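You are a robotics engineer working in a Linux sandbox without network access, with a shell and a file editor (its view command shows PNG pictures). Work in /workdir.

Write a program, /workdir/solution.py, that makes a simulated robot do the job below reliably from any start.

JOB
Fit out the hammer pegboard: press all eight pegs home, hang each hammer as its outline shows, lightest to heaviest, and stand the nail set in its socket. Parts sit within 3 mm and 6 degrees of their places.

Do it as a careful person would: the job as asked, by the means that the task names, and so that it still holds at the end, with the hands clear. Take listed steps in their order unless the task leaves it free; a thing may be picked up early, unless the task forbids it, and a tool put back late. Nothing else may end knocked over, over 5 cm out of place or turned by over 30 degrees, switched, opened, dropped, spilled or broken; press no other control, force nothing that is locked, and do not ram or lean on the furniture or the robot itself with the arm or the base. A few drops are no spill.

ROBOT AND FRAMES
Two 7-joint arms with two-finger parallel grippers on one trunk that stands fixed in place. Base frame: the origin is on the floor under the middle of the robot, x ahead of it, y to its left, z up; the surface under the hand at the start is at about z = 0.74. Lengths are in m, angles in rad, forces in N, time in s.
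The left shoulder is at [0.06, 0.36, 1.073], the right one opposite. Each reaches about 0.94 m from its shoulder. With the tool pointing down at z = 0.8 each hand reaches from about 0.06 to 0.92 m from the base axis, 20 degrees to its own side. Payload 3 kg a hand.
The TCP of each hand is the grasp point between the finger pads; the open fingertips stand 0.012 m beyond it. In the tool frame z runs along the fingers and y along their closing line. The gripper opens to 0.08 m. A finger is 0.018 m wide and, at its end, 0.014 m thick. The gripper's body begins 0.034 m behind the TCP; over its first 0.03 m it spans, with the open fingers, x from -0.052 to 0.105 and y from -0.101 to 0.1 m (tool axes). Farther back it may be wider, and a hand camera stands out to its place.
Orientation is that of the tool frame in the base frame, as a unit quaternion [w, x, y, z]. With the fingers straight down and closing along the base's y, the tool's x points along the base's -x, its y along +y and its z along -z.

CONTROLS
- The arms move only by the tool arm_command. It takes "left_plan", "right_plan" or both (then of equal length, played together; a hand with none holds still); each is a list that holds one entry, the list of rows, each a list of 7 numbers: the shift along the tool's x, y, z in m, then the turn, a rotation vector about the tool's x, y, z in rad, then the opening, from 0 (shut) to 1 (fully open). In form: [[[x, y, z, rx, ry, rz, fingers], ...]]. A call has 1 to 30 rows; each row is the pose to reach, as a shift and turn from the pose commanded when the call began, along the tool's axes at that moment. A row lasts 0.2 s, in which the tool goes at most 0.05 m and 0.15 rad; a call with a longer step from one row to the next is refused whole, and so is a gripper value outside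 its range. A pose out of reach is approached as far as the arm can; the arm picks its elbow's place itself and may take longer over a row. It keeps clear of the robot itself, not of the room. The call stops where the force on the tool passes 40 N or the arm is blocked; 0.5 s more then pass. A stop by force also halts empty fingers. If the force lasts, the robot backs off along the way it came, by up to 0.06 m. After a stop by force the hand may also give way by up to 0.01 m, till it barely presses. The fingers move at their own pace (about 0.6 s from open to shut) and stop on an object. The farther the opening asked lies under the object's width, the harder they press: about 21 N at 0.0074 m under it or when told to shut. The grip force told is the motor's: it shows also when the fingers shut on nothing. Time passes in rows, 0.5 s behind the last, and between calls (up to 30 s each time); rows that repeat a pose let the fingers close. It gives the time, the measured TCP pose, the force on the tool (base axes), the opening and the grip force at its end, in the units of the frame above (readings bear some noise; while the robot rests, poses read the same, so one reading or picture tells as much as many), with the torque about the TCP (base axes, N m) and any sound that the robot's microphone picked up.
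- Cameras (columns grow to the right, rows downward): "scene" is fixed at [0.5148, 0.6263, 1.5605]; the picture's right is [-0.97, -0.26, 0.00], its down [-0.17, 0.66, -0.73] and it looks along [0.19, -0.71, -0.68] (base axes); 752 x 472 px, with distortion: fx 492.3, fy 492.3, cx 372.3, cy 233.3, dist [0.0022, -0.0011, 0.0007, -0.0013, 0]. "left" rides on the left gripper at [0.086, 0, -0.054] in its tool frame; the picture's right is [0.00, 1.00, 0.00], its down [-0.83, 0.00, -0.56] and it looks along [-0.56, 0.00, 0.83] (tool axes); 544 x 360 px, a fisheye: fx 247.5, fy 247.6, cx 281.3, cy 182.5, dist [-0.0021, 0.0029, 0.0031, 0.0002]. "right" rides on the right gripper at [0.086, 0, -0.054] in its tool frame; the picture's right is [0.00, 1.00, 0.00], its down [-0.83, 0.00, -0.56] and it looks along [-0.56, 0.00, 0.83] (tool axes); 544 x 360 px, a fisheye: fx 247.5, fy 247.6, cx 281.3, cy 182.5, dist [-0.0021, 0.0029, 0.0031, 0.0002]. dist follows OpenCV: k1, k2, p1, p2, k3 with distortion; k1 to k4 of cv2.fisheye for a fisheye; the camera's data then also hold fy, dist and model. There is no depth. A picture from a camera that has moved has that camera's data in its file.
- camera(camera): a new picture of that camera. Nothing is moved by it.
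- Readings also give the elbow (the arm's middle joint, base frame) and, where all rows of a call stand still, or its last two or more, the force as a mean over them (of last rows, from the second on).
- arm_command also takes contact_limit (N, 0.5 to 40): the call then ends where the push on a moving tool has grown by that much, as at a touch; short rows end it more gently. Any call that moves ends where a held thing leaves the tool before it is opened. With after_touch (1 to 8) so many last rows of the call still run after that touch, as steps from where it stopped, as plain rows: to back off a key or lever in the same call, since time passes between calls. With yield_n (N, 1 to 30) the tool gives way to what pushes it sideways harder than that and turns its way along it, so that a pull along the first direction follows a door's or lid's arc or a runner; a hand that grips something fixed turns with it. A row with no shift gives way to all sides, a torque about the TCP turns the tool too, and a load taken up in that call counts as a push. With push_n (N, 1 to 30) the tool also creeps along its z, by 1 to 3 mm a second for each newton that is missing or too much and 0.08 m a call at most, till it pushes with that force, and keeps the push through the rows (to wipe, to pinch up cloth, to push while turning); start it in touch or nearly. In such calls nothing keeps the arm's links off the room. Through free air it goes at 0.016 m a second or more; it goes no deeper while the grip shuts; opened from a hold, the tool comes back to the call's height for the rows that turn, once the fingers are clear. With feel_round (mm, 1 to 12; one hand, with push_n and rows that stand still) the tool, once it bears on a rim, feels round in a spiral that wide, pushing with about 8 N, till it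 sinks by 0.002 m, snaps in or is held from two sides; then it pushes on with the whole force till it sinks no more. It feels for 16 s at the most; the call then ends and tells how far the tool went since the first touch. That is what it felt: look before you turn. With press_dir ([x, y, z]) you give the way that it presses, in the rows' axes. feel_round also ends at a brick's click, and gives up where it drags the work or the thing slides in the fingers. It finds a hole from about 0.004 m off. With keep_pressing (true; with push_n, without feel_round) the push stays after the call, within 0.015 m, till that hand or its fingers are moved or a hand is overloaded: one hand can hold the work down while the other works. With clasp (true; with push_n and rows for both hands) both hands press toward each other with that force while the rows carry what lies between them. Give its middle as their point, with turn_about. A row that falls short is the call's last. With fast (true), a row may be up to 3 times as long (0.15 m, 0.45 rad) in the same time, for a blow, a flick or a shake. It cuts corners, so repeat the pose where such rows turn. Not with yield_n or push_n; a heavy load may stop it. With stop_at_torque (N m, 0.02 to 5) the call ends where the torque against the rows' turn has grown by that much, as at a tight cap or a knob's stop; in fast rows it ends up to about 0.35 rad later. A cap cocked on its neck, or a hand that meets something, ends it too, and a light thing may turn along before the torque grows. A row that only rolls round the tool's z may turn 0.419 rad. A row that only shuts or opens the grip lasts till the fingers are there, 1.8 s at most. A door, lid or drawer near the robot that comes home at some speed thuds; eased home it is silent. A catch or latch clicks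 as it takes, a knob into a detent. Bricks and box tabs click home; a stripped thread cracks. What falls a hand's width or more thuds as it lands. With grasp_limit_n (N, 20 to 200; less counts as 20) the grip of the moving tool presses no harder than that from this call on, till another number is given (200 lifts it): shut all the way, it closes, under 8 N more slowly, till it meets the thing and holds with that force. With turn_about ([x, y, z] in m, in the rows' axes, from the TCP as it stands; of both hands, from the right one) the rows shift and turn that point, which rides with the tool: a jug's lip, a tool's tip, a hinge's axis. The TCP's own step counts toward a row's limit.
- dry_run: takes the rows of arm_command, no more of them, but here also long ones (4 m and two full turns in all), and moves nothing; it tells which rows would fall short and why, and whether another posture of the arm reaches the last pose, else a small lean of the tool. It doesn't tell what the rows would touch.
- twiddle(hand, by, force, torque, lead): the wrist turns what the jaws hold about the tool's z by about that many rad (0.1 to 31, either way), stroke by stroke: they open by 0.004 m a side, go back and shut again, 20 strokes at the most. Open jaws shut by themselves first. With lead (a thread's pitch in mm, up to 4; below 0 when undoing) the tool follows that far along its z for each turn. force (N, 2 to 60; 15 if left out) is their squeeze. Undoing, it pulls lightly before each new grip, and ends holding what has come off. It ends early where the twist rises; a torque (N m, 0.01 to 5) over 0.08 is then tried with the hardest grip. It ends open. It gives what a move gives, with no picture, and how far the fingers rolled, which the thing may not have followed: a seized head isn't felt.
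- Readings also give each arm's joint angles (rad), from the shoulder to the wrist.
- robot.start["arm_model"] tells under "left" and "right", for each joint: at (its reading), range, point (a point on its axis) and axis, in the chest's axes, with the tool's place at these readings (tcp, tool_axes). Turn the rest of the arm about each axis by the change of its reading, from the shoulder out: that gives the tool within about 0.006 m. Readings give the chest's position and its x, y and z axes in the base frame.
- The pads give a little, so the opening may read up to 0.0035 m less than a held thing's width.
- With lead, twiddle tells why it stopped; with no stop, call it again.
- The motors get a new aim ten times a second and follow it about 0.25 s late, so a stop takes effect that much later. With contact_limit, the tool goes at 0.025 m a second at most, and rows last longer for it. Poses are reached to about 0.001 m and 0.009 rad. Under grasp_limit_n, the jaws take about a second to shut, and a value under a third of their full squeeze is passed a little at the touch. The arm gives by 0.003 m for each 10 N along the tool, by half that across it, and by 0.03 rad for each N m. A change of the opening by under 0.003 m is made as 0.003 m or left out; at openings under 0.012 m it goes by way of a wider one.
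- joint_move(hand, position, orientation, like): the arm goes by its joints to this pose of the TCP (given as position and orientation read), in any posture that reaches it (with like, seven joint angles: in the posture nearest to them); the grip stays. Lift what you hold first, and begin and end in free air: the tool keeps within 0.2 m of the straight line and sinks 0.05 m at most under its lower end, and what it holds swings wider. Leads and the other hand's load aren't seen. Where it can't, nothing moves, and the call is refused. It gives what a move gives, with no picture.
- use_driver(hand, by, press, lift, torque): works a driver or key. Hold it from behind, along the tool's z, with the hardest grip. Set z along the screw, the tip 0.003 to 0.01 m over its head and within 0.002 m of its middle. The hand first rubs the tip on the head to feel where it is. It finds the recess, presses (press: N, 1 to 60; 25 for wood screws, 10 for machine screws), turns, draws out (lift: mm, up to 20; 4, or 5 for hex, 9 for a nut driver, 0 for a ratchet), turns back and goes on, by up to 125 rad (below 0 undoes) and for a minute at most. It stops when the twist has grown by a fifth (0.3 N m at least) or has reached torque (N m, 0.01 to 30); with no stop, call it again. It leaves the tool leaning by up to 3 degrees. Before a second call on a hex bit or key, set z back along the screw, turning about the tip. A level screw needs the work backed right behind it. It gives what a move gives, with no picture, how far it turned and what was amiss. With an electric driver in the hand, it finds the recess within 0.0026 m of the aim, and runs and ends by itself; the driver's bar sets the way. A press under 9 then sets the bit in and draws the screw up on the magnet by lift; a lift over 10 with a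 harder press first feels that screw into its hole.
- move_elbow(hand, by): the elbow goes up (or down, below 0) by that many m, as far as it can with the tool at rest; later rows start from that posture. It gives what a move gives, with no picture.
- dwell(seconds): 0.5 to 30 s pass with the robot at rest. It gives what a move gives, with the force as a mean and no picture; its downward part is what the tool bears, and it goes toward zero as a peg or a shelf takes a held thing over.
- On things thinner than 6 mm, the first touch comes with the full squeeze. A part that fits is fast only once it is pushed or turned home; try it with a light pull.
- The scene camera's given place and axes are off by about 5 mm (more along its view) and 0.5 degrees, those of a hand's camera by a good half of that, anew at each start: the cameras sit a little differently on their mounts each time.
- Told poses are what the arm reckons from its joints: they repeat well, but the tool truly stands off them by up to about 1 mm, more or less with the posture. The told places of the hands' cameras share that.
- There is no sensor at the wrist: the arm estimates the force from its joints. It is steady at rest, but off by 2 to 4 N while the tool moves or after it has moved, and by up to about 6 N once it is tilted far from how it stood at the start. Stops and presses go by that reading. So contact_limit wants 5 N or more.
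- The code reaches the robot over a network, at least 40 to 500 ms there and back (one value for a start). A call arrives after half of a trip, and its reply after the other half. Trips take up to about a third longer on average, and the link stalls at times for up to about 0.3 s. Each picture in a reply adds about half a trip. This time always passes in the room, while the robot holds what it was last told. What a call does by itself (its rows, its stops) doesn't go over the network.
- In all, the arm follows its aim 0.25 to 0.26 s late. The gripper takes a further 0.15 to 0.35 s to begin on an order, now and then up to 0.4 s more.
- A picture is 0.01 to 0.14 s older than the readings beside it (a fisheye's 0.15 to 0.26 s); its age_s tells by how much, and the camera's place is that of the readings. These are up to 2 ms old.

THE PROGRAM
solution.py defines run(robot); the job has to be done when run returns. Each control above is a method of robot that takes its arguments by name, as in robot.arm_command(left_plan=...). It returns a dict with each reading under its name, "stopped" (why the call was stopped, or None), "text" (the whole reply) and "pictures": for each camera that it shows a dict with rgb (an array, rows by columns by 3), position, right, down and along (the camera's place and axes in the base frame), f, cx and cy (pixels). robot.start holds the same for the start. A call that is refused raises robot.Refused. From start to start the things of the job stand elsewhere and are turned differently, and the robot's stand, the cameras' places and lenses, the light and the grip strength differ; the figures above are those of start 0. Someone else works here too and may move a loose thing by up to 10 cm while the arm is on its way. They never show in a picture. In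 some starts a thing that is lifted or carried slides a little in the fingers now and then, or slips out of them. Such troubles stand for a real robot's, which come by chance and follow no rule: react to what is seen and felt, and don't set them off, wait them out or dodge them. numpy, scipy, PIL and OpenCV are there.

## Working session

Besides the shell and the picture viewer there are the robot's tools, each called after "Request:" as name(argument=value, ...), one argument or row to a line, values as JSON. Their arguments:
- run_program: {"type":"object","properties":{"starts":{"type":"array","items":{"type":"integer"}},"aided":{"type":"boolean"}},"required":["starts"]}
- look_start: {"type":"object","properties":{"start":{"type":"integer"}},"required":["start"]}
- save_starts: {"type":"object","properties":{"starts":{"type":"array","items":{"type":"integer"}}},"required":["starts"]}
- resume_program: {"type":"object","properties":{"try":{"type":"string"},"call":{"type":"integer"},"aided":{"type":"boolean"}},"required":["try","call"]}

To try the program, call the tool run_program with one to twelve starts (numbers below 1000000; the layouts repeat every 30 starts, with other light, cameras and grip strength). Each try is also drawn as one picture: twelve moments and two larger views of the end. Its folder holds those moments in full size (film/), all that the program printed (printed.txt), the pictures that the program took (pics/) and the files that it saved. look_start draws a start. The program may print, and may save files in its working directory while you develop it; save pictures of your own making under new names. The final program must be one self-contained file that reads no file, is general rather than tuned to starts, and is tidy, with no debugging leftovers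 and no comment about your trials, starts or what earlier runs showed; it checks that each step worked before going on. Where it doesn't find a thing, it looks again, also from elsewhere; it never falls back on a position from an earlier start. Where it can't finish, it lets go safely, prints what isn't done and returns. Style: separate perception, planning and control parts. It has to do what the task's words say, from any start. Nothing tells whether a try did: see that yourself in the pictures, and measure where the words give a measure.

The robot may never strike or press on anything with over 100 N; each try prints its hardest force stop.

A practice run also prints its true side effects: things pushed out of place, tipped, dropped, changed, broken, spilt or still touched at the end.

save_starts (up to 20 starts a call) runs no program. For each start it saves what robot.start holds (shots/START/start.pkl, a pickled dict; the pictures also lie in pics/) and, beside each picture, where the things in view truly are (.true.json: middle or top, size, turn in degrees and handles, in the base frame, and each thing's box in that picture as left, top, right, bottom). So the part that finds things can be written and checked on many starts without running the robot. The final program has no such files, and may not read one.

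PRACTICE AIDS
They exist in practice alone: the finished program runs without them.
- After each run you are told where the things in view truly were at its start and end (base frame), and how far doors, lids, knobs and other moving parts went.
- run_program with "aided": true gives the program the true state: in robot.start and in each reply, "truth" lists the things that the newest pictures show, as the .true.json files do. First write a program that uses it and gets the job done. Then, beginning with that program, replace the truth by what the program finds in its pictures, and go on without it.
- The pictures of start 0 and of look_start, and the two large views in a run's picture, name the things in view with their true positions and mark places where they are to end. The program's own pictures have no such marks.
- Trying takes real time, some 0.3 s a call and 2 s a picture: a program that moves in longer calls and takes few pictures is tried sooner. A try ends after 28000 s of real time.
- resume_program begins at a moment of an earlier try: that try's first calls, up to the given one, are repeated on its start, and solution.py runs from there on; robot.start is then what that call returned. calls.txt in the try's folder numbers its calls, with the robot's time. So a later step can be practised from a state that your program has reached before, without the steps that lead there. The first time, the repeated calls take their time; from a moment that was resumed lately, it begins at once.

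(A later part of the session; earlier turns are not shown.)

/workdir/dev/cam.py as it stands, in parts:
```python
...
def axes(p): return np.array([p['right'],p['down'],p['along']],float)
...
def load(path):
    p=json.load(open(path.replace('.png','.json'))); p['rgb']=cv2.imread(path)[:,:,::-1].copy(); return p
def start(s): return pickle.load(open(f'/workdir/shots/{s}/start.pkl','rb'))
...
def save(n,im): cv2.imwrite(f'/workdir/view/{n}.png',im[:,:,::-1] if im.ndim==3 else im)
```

View /workdir/view/a.png

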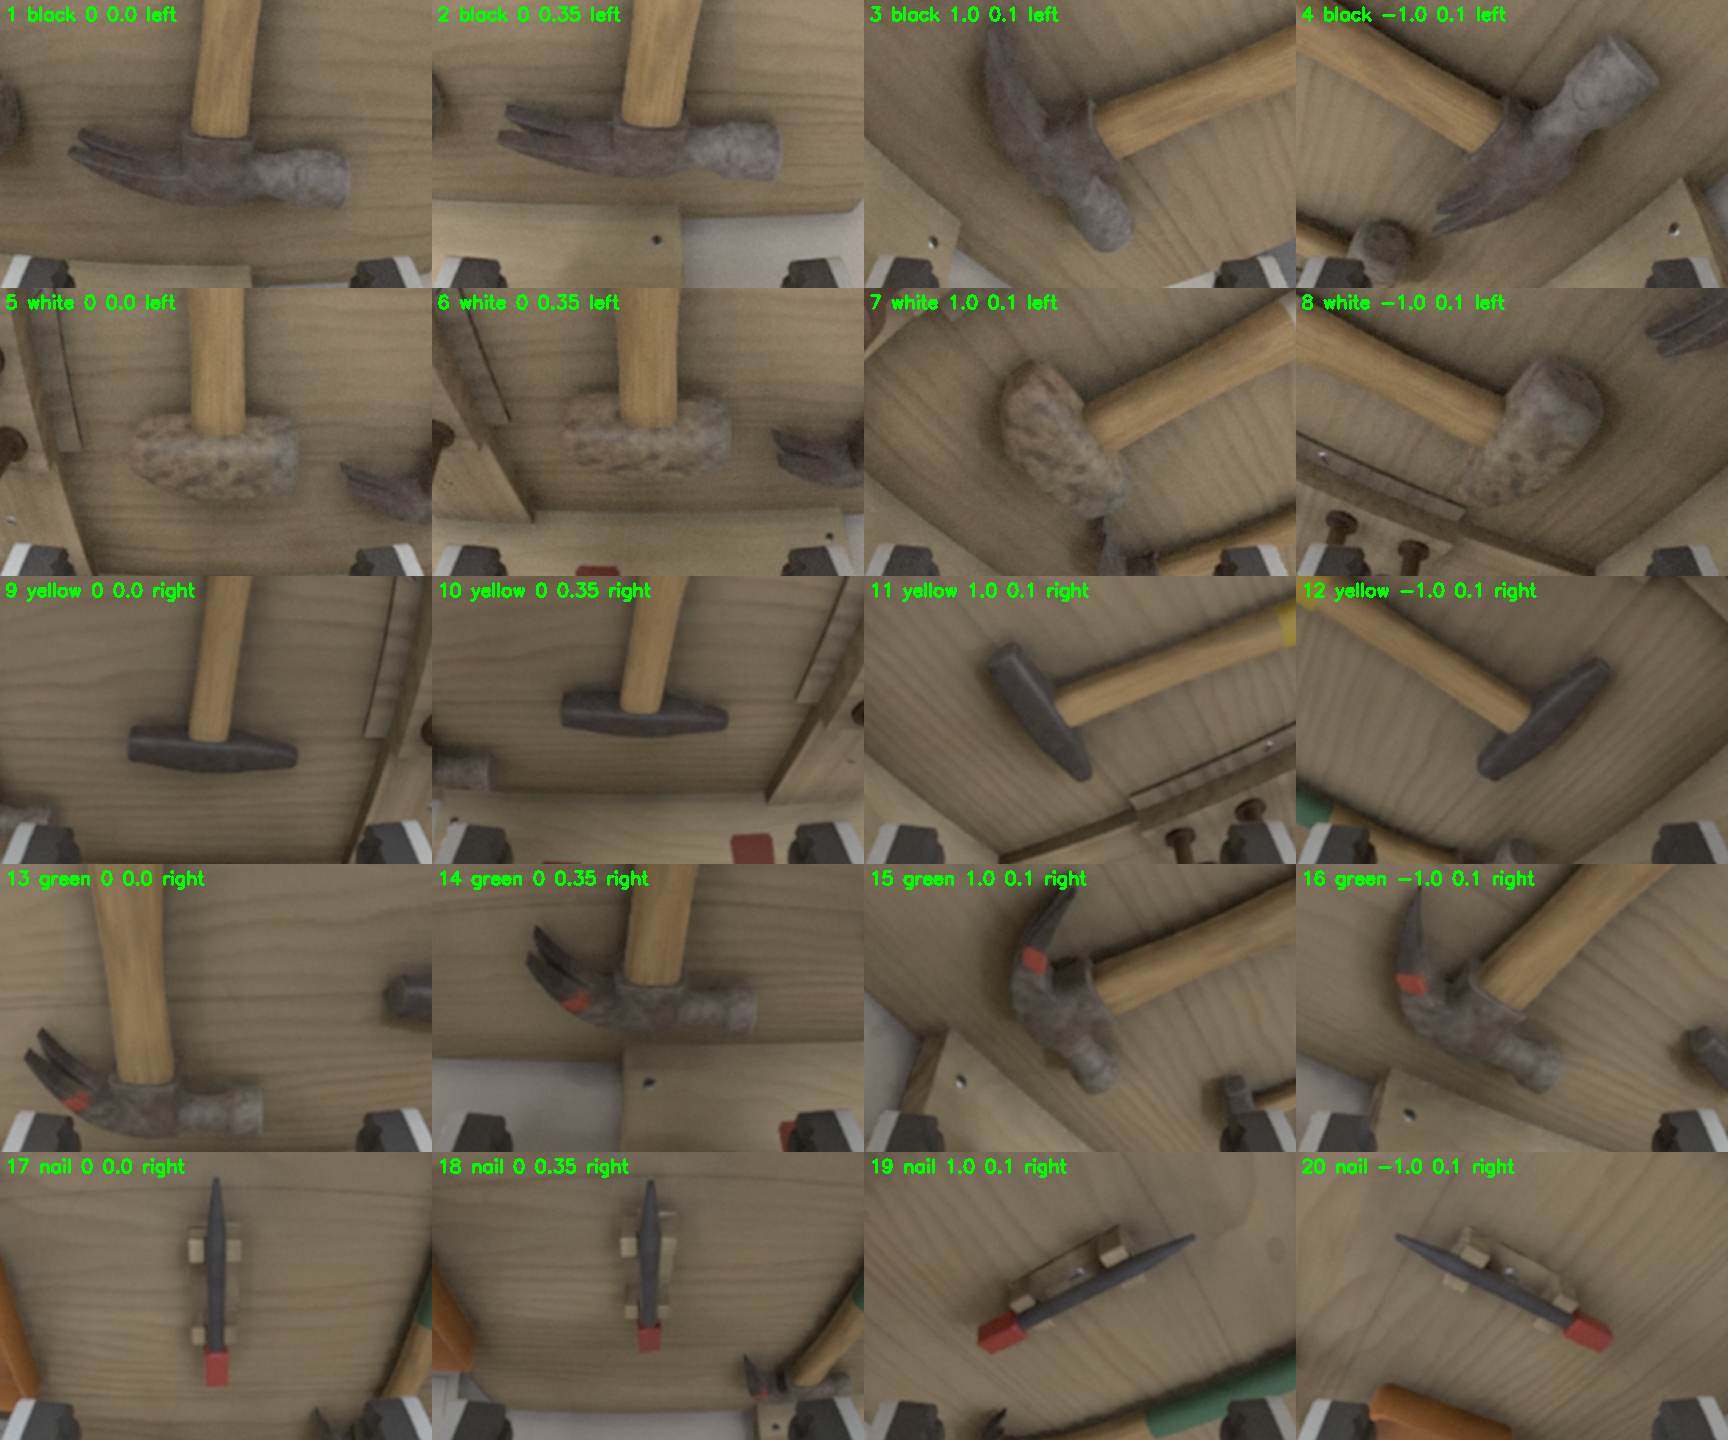

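```bash
cd /workdir/dev; cat > m4.py <<'E'
from cam import *
np.set_printoptions(precision=4,suppress=True,linewidth=200)
from scipy.spatial.transform import Rotation as Rot
def q2R(q): return Rot.from_quat([q[1],q[2],q[3],q[0]]).as_matrix()
for s in (0,1,2,15):
    S=start(s)
    for h in('left','right'):
        p=S['pictures'][h]; R=q2R(S[h+'_orientation']); print(s,h,R.T@(np.array(p['position'])-S[h+'_position']),(R.T@axes(p).T).T.ravel(),p['f'],p['cx'],p['cy'],p['rgb'].shape)
print({k:v for k,v in p.items() if k!='rgb'}); print(S['pictures']['scene']['position'],start(0)['pictures']['scene']['position'])
m=S['arm_model']['right']
for k in m: print(k,np.array(m[k]).round(3).tolist())
print(S['chest position'],S['chest axes'],[k for k in S])
L=pickle.load(open('../runs/004_start0/log.pkl','rb'))
ims=[cv2.resize(L[i][2]['rgb'][235:360,70:490],None,fx=4,fy=4,interpolation=cv2.INTER_CUBIC) for i in (12,8)]+[cv2.resize(start(2)['pictures']['left']['rgb'][235:360,70:490],None,fx=4,fy=4,interpolation=cv2.INTER_CUBIC)]
save('a',(255*(np.vstack(ims)/255)**0.7).astype(np.uint8))
E
python m4.py
```

```text
0 left [ 0.0861  0.0006 -0.0548] [ 0.0001  1.     -0.0002 -0.8272  0.     -0.5618 -0.5618  0.0002  0.8272] 247.5 281.3 182.5 (360, 544, 3)
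0 right [ 0.0873 -0.0002 -0.0535] [-0.0001  1.     -0.0002 -0.8266 -0.0002 -0.5627 -0.5628  0.0002  0.8266] 247.5 281.3 182.5 (360, 544, 3)
1 left [ 0.0866  0.0008 -0.0546] [-0.0018  1.     -0.0005 -0.8263 -0.0017 -0.5632 -0.5632 -0.0006  0.8263] 247.5 281.3 182.5 (360, 544, 3)
1 right [ 0.0873  0.     -0.0543] [-0.0012  1.     -0.0003 -0.8266 -0.0012 -0.5627 -0.5628 -0.0004  0.8266] 247.5 281.3 182.5 (360, 544, 3)
2 left [ 0.0859  0.0003 -0.0544] [ 0.0009  1.      0.0002 -0.8269  0.0009 -0.5624 -0.5624  0.0003  0.8269] 247.5 281.3 182.5 (360, 544, 3)
2 right [ 0.0871  0.0007 -0.0537] [-0.0005  1.      0.0003 -0.8266 -0.0002 -0.5628 -0.5628 -0.0005  0.8266] 247.5 281.3 182.5 (360, 544, 3)
15 left [ 0.0861  0.0008 -0.0544] [-0.0007  1.      0.0023 -0.827   0.0007 -0.5623 -0.5623 -0.0022  0.827 ] 247.5 281.3 182.5 (360, 544, 3)
15 right [ 0.0875  0.0006 -0.0537] [-0.0005  1.      0.0021 -0.8273  0.0008 -0.5619 -0.5619 -0.002   0.8273] 247.5 281.3 182.5 (360, 544, 3)
{'position': array([ 0.4354, -0.3481,  1.232 ]), 'right': array([ 0.0005,  1.    , -0.0021]), 'down': array([0.8273, 0.0008, 0.5619]), 'along': array([ 0.5619, -0.002 , -0.8273]), 'f': 247.5, 'cx': 281.3, 'cy': 182.5, 'fy': 247.6, 'dist': array([-0.0021,  0.0029,  0.0031,  0.0002]), 'model': 'fisheye', 'age_s': 0.231}
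[0.5588 0.6372 1.4894] [0.5148 0.6263 1.5605]
at [0.065, -0.309, -0.035, 2.127, -0.011, 1.324, 0.034]
range [[-2.862, 2.862], [-1.728, 1.728], [-2.862, 2.862], [0.105, 3.037], [-2.862, 2.862], [-0.576, 3.124], [-3.648, 2.077]]
point [[0.06, -0.36, 0.0], [0.06, -0.36, 0.0], [-0.036, -0.366, 0.301], [0.043, -0.364, 0.326], [0.435, -0.352, 0.312], [0.435, -0.352, 0.312], [0.523, -0.349, 0.205]]
axis [[0.0, 0.0, 1.0], [-0.065, 0.998, 0.0], [-0.304, -0.02, 0.952], [-0.031, 1.0, 0.011], [0.969, 0.033, -0.244], [-0.034, 0.999, 0.0], [-0.0, 0.0, -1.0]]Traceback (most recent call last):
  File "/workdir/dev/m4.py", line 11, in <module>
    for k in m: print(k,np.array(m[k]).round(3).tolist())
                        ~~~~~~~~~~~~~~~~~~~~^^^
numpy._core._exceptions._UFuncOutputCastingError: Cannot cast ufunc 'multiply' output from dtype('float64') to dtype('bool') with casting rule 'same_kind'
```

View /workdir/view/a.png

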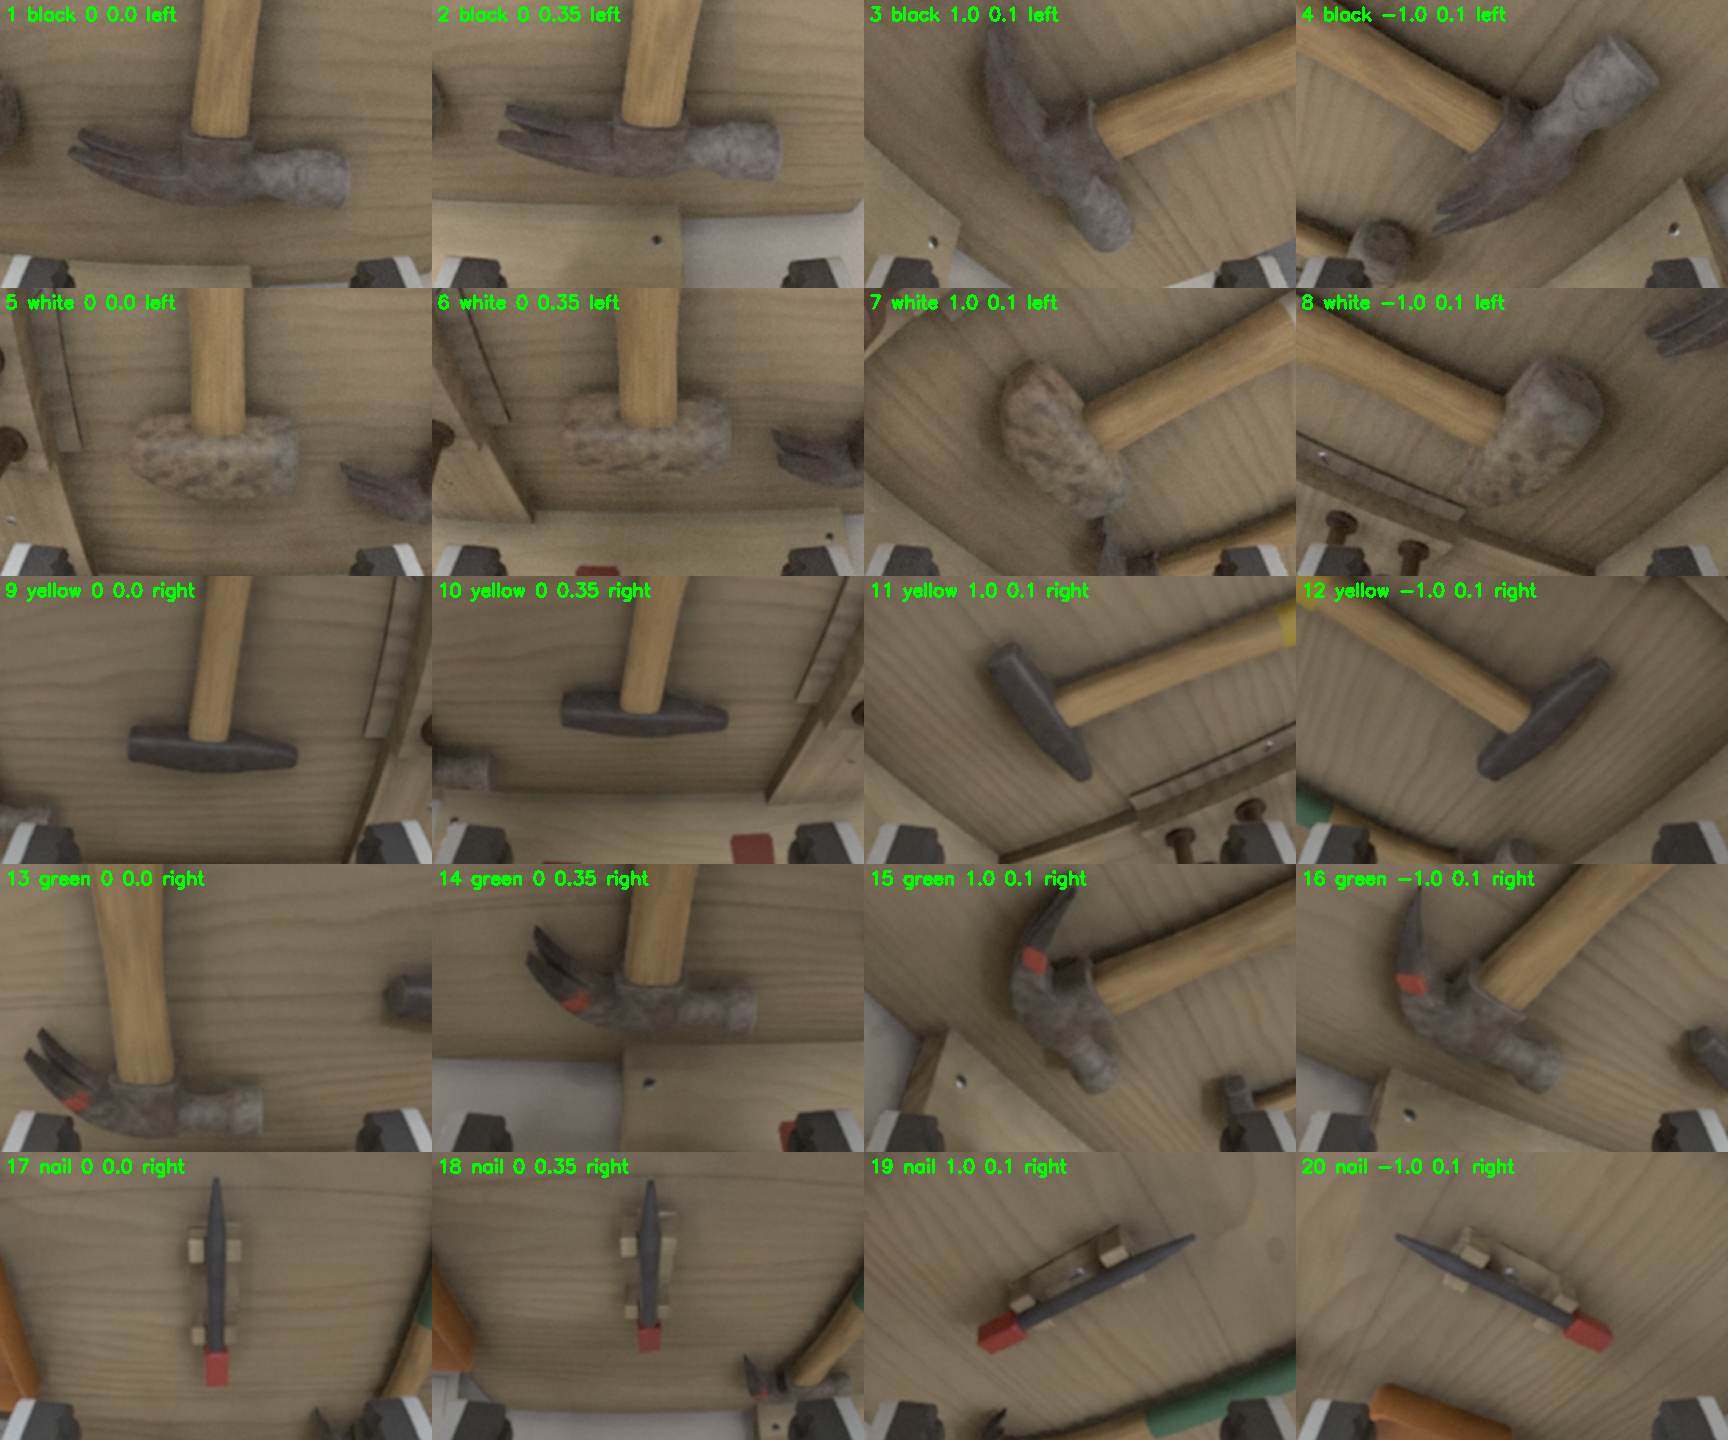

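```bash
cd /workdir/dev; cat > m4.py <<'E'
from cam import *
np.set_printoptions(precision=4,suppress=True,linewidth=200)
from scipy.spatial.transform import Rotation as Rot
def q2R(q): return Rot.from_quat([q[1],q[2],q[3],q[0]]).as_matrix()
A0=np.array([[0,1,0],[-0.8268,0,-0.5625],[-0.5625,0,0.8268]])
for f in ('004_start0','011_start3'):
  for l in pickle.load(open(f'../runs/{f}/log.pkl','rb'))[::2]:
    h=l[1]; p=l[2]; S=l[3]
    if h=='scene': continue
    R=q2R(S[h+'_orientation']); d=np.array(p['position'])-S[h+'_position']; print(h,(R.T@d*1000).round(1),((d-R@[0.0865,0,-0.054])*1000).round(1),(Rot.from_matrix(R.T@axes(p).T@A0).as_rotvec()*1000).round(1),np.round(S[h+'_position'],2),R[:,2].round(1))
for h in('left','right'):
    D=np.array([q2R(start(s)[h+'_orientation']).T@(np.array(start(s)['pictures'][h]['position'])-start(s)[h+'_position']) for s in range(30)])*1000; print(D.mean(0),D.std(0))
S=start(15); print({k:v for k,v in S['arm_model']['right'].items() if k not in('at','range','point','axis')}); print(S['chest position'],S['chest axes'],[k for k in S])
L=pickle.load(open('../runs/004_start0/log.pkl','rb'))
ims=[cv2.resize(L[i][2]['rgb'][235:360,70:490],None,fx=3.5,fy=3.5,interpolation=cv2.INTER_CUBIC) for i in (12,)]+[cv2.resize(start(2)['pictures']['left']['rgb'][235:360,70:490],None,fx=3.5,fy=3.5,interpolation=cv2.INTER_CUBIC)]
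save('b',(255*(np.vstack(ims)/255)**0.7).astype(np.uint8))
E
python m4.py
```

```text
right [ 87.1   0.1 -55.4] [-1.4  0.1  0.4] [-1.6  0.6 -1.7] [ 0.6  -0.2   1.05] [ 0.8 -0.  -0.6]
right [ 86.7   0.1 -55.6] [-1.3  0.1  0.9] [-1.4 -0.5  1. ] [ 0.79 -0.24  1.06] [ 0.8 -0.  -0.6]
right [ 87.2   0.  -54.8] [-1.1  0.  -0. ] [-3.4 -0.9 -0.4] [ 0.79 -0.    1.07] [ 0.8  0.  -0.6]
right [ 86.7   0.1 -53.8] [-0.2  0.1 -0.2] [-1.  -1.3  0.2] [ 0.76 -0.3   0.95] [ 0.3  0.  -1. ]
right [ 87.3   0.  -53.8] [-0.8  0.  -0.2] [ 2.3 -1.5  1.8] [ 0.72 -0.43  0.83] [-0.  0. -1.]
right [ 87.2  -0.3 -54.2] [-0.7 -0.3  0.2] [-0.6 -0.4 -0.4] [ 0.68 -0.07  0.87] [ 0.  0. -1.]
right [ 86.4   0.2 -55.3] [-1.3  0.2  0.1] [ 2.1 -0.7  3.2] [ 0.72 -0.2   1.  ] [1. 0. 0.]
right [ 86.8   0.2 -55.7] [-1.7  0.2 -0.3] [ 0.8 -0.1  1.4] [ 0.8 -0.2  1. ] [1. 0. 0.]
right [ 86.2  -0.2 -55.6] [-1.6 -0.2  0.3] [-0.9 -0.9  0.7] [ 0.8 -0.   1. ] [1. 0. 0.]
right [ 86.3  -0.5 -55.4] [-1.4 -0.5  0.2] [3.9 0.2 1.2] [ 0.8  -0.26  1.  ] [1. 0. 0.]
left [ 85.7  -0.5 -54.7] [ 0.5 -0.5  0.9] [ 0.5  2.6 -1.3] [0.75 0.23 0.84] [ 0.3  0.  -0.9]
left [ 85.5   0.  -54.8] [ 0.5 -0.8  0.9] [ 1.6  1.1 -0.4] [0.77 0.24 0.83] [ 0.1 -0.1 -1. ]
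left [ 85.7  -0.4 -54.5] [ 0.6 -0.4  0.7] [0.4 0.1 0.6] [0.72 0.1  0.83] [ 0.3  0.  -0.9]
left [ 85.2  -0.3 -54.6] [ 0.4 -1.2  0.7] [-1.6 -0.8 -2.4] [0.74 0.11 0.83] [ 0.1 -0.1 -1. ]
right [ 85.4   0.3 -53.8] [1.1 0.3 0.2] [-0.4  1.7 -0. ] [ 0.72 -0.14  0.84] [ 0.3  0.  -0.9]
right [ 85.7   0.1 -53. ] [ 0.5 -0.7 -0.9] [ 0.9  0.7 -0. ] [ 0.75 -0.13  0.84] [ 0.1 -0.1 -1. ]
right [ 85.2  -0.5 -53.5] [ 1.4 -0.5  0. ] [0.2 2.1 1.2] [ 0.77 -0.28  0.84] [ 0.3 -0.  -0.9]
right [ 85.4  -0.7 -54.4] [1.3 0.  0.5] [-1.4  4.6 -0.5] [ 0.79 -0.27  0.83] [ 0.1  0.1 -1. ]
right [ 85.9   0.3 -54.1] [0.5 0.3 0.3] [-1.6  3.4 -0.9] [ 0.65 -0.38  0.84] [ 0.3 -0.  -0.9]
right [ 85.9   0.8 -53.9] [ 1.  -0.1 -0.1] [ 0.7  0.3 -2.2] [ 0.68 -0.37  0.84] [ 0.1 -0.1 -1. ]
[ 86.2057  -0.0373 -54.5739] [0.4698 0.4409 0.142 ]
[ 86.033    0.0768 -53.8915] [0.7947 0.8101 0.2012]
{'slides': [False, False, False, False, False, False, False], 'tcp': [0.5228, -0.3487, 0.1052], 'tool_axes': [[-1.0, 0.0003, 0.0002], [0.0003, 1.0, 0.0], [-0.0002, 0.0, -1.0]]}
[0.0, -0.0002, 1.073] [[1.0, 0.0, 0.0], [0.0, 1.0, 0.0], [0.0, 0.0, 1.0]] ['stopped', 'text', 't', 'left_position', 'left_orientation', 'left_wrist_force', 'left_torque', 'left_opening', 'left_gripper_force', 'left_joint angles', 'left_elbow', 'right_position', 'right_orientation', 'right_wrist_force', 'right_torque', 'right_opening', 'right_gripper_force', 'right_joint angles', 'right_elbow', 'chest position', 'chest axes', 'pictures', 'arm_model']
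```

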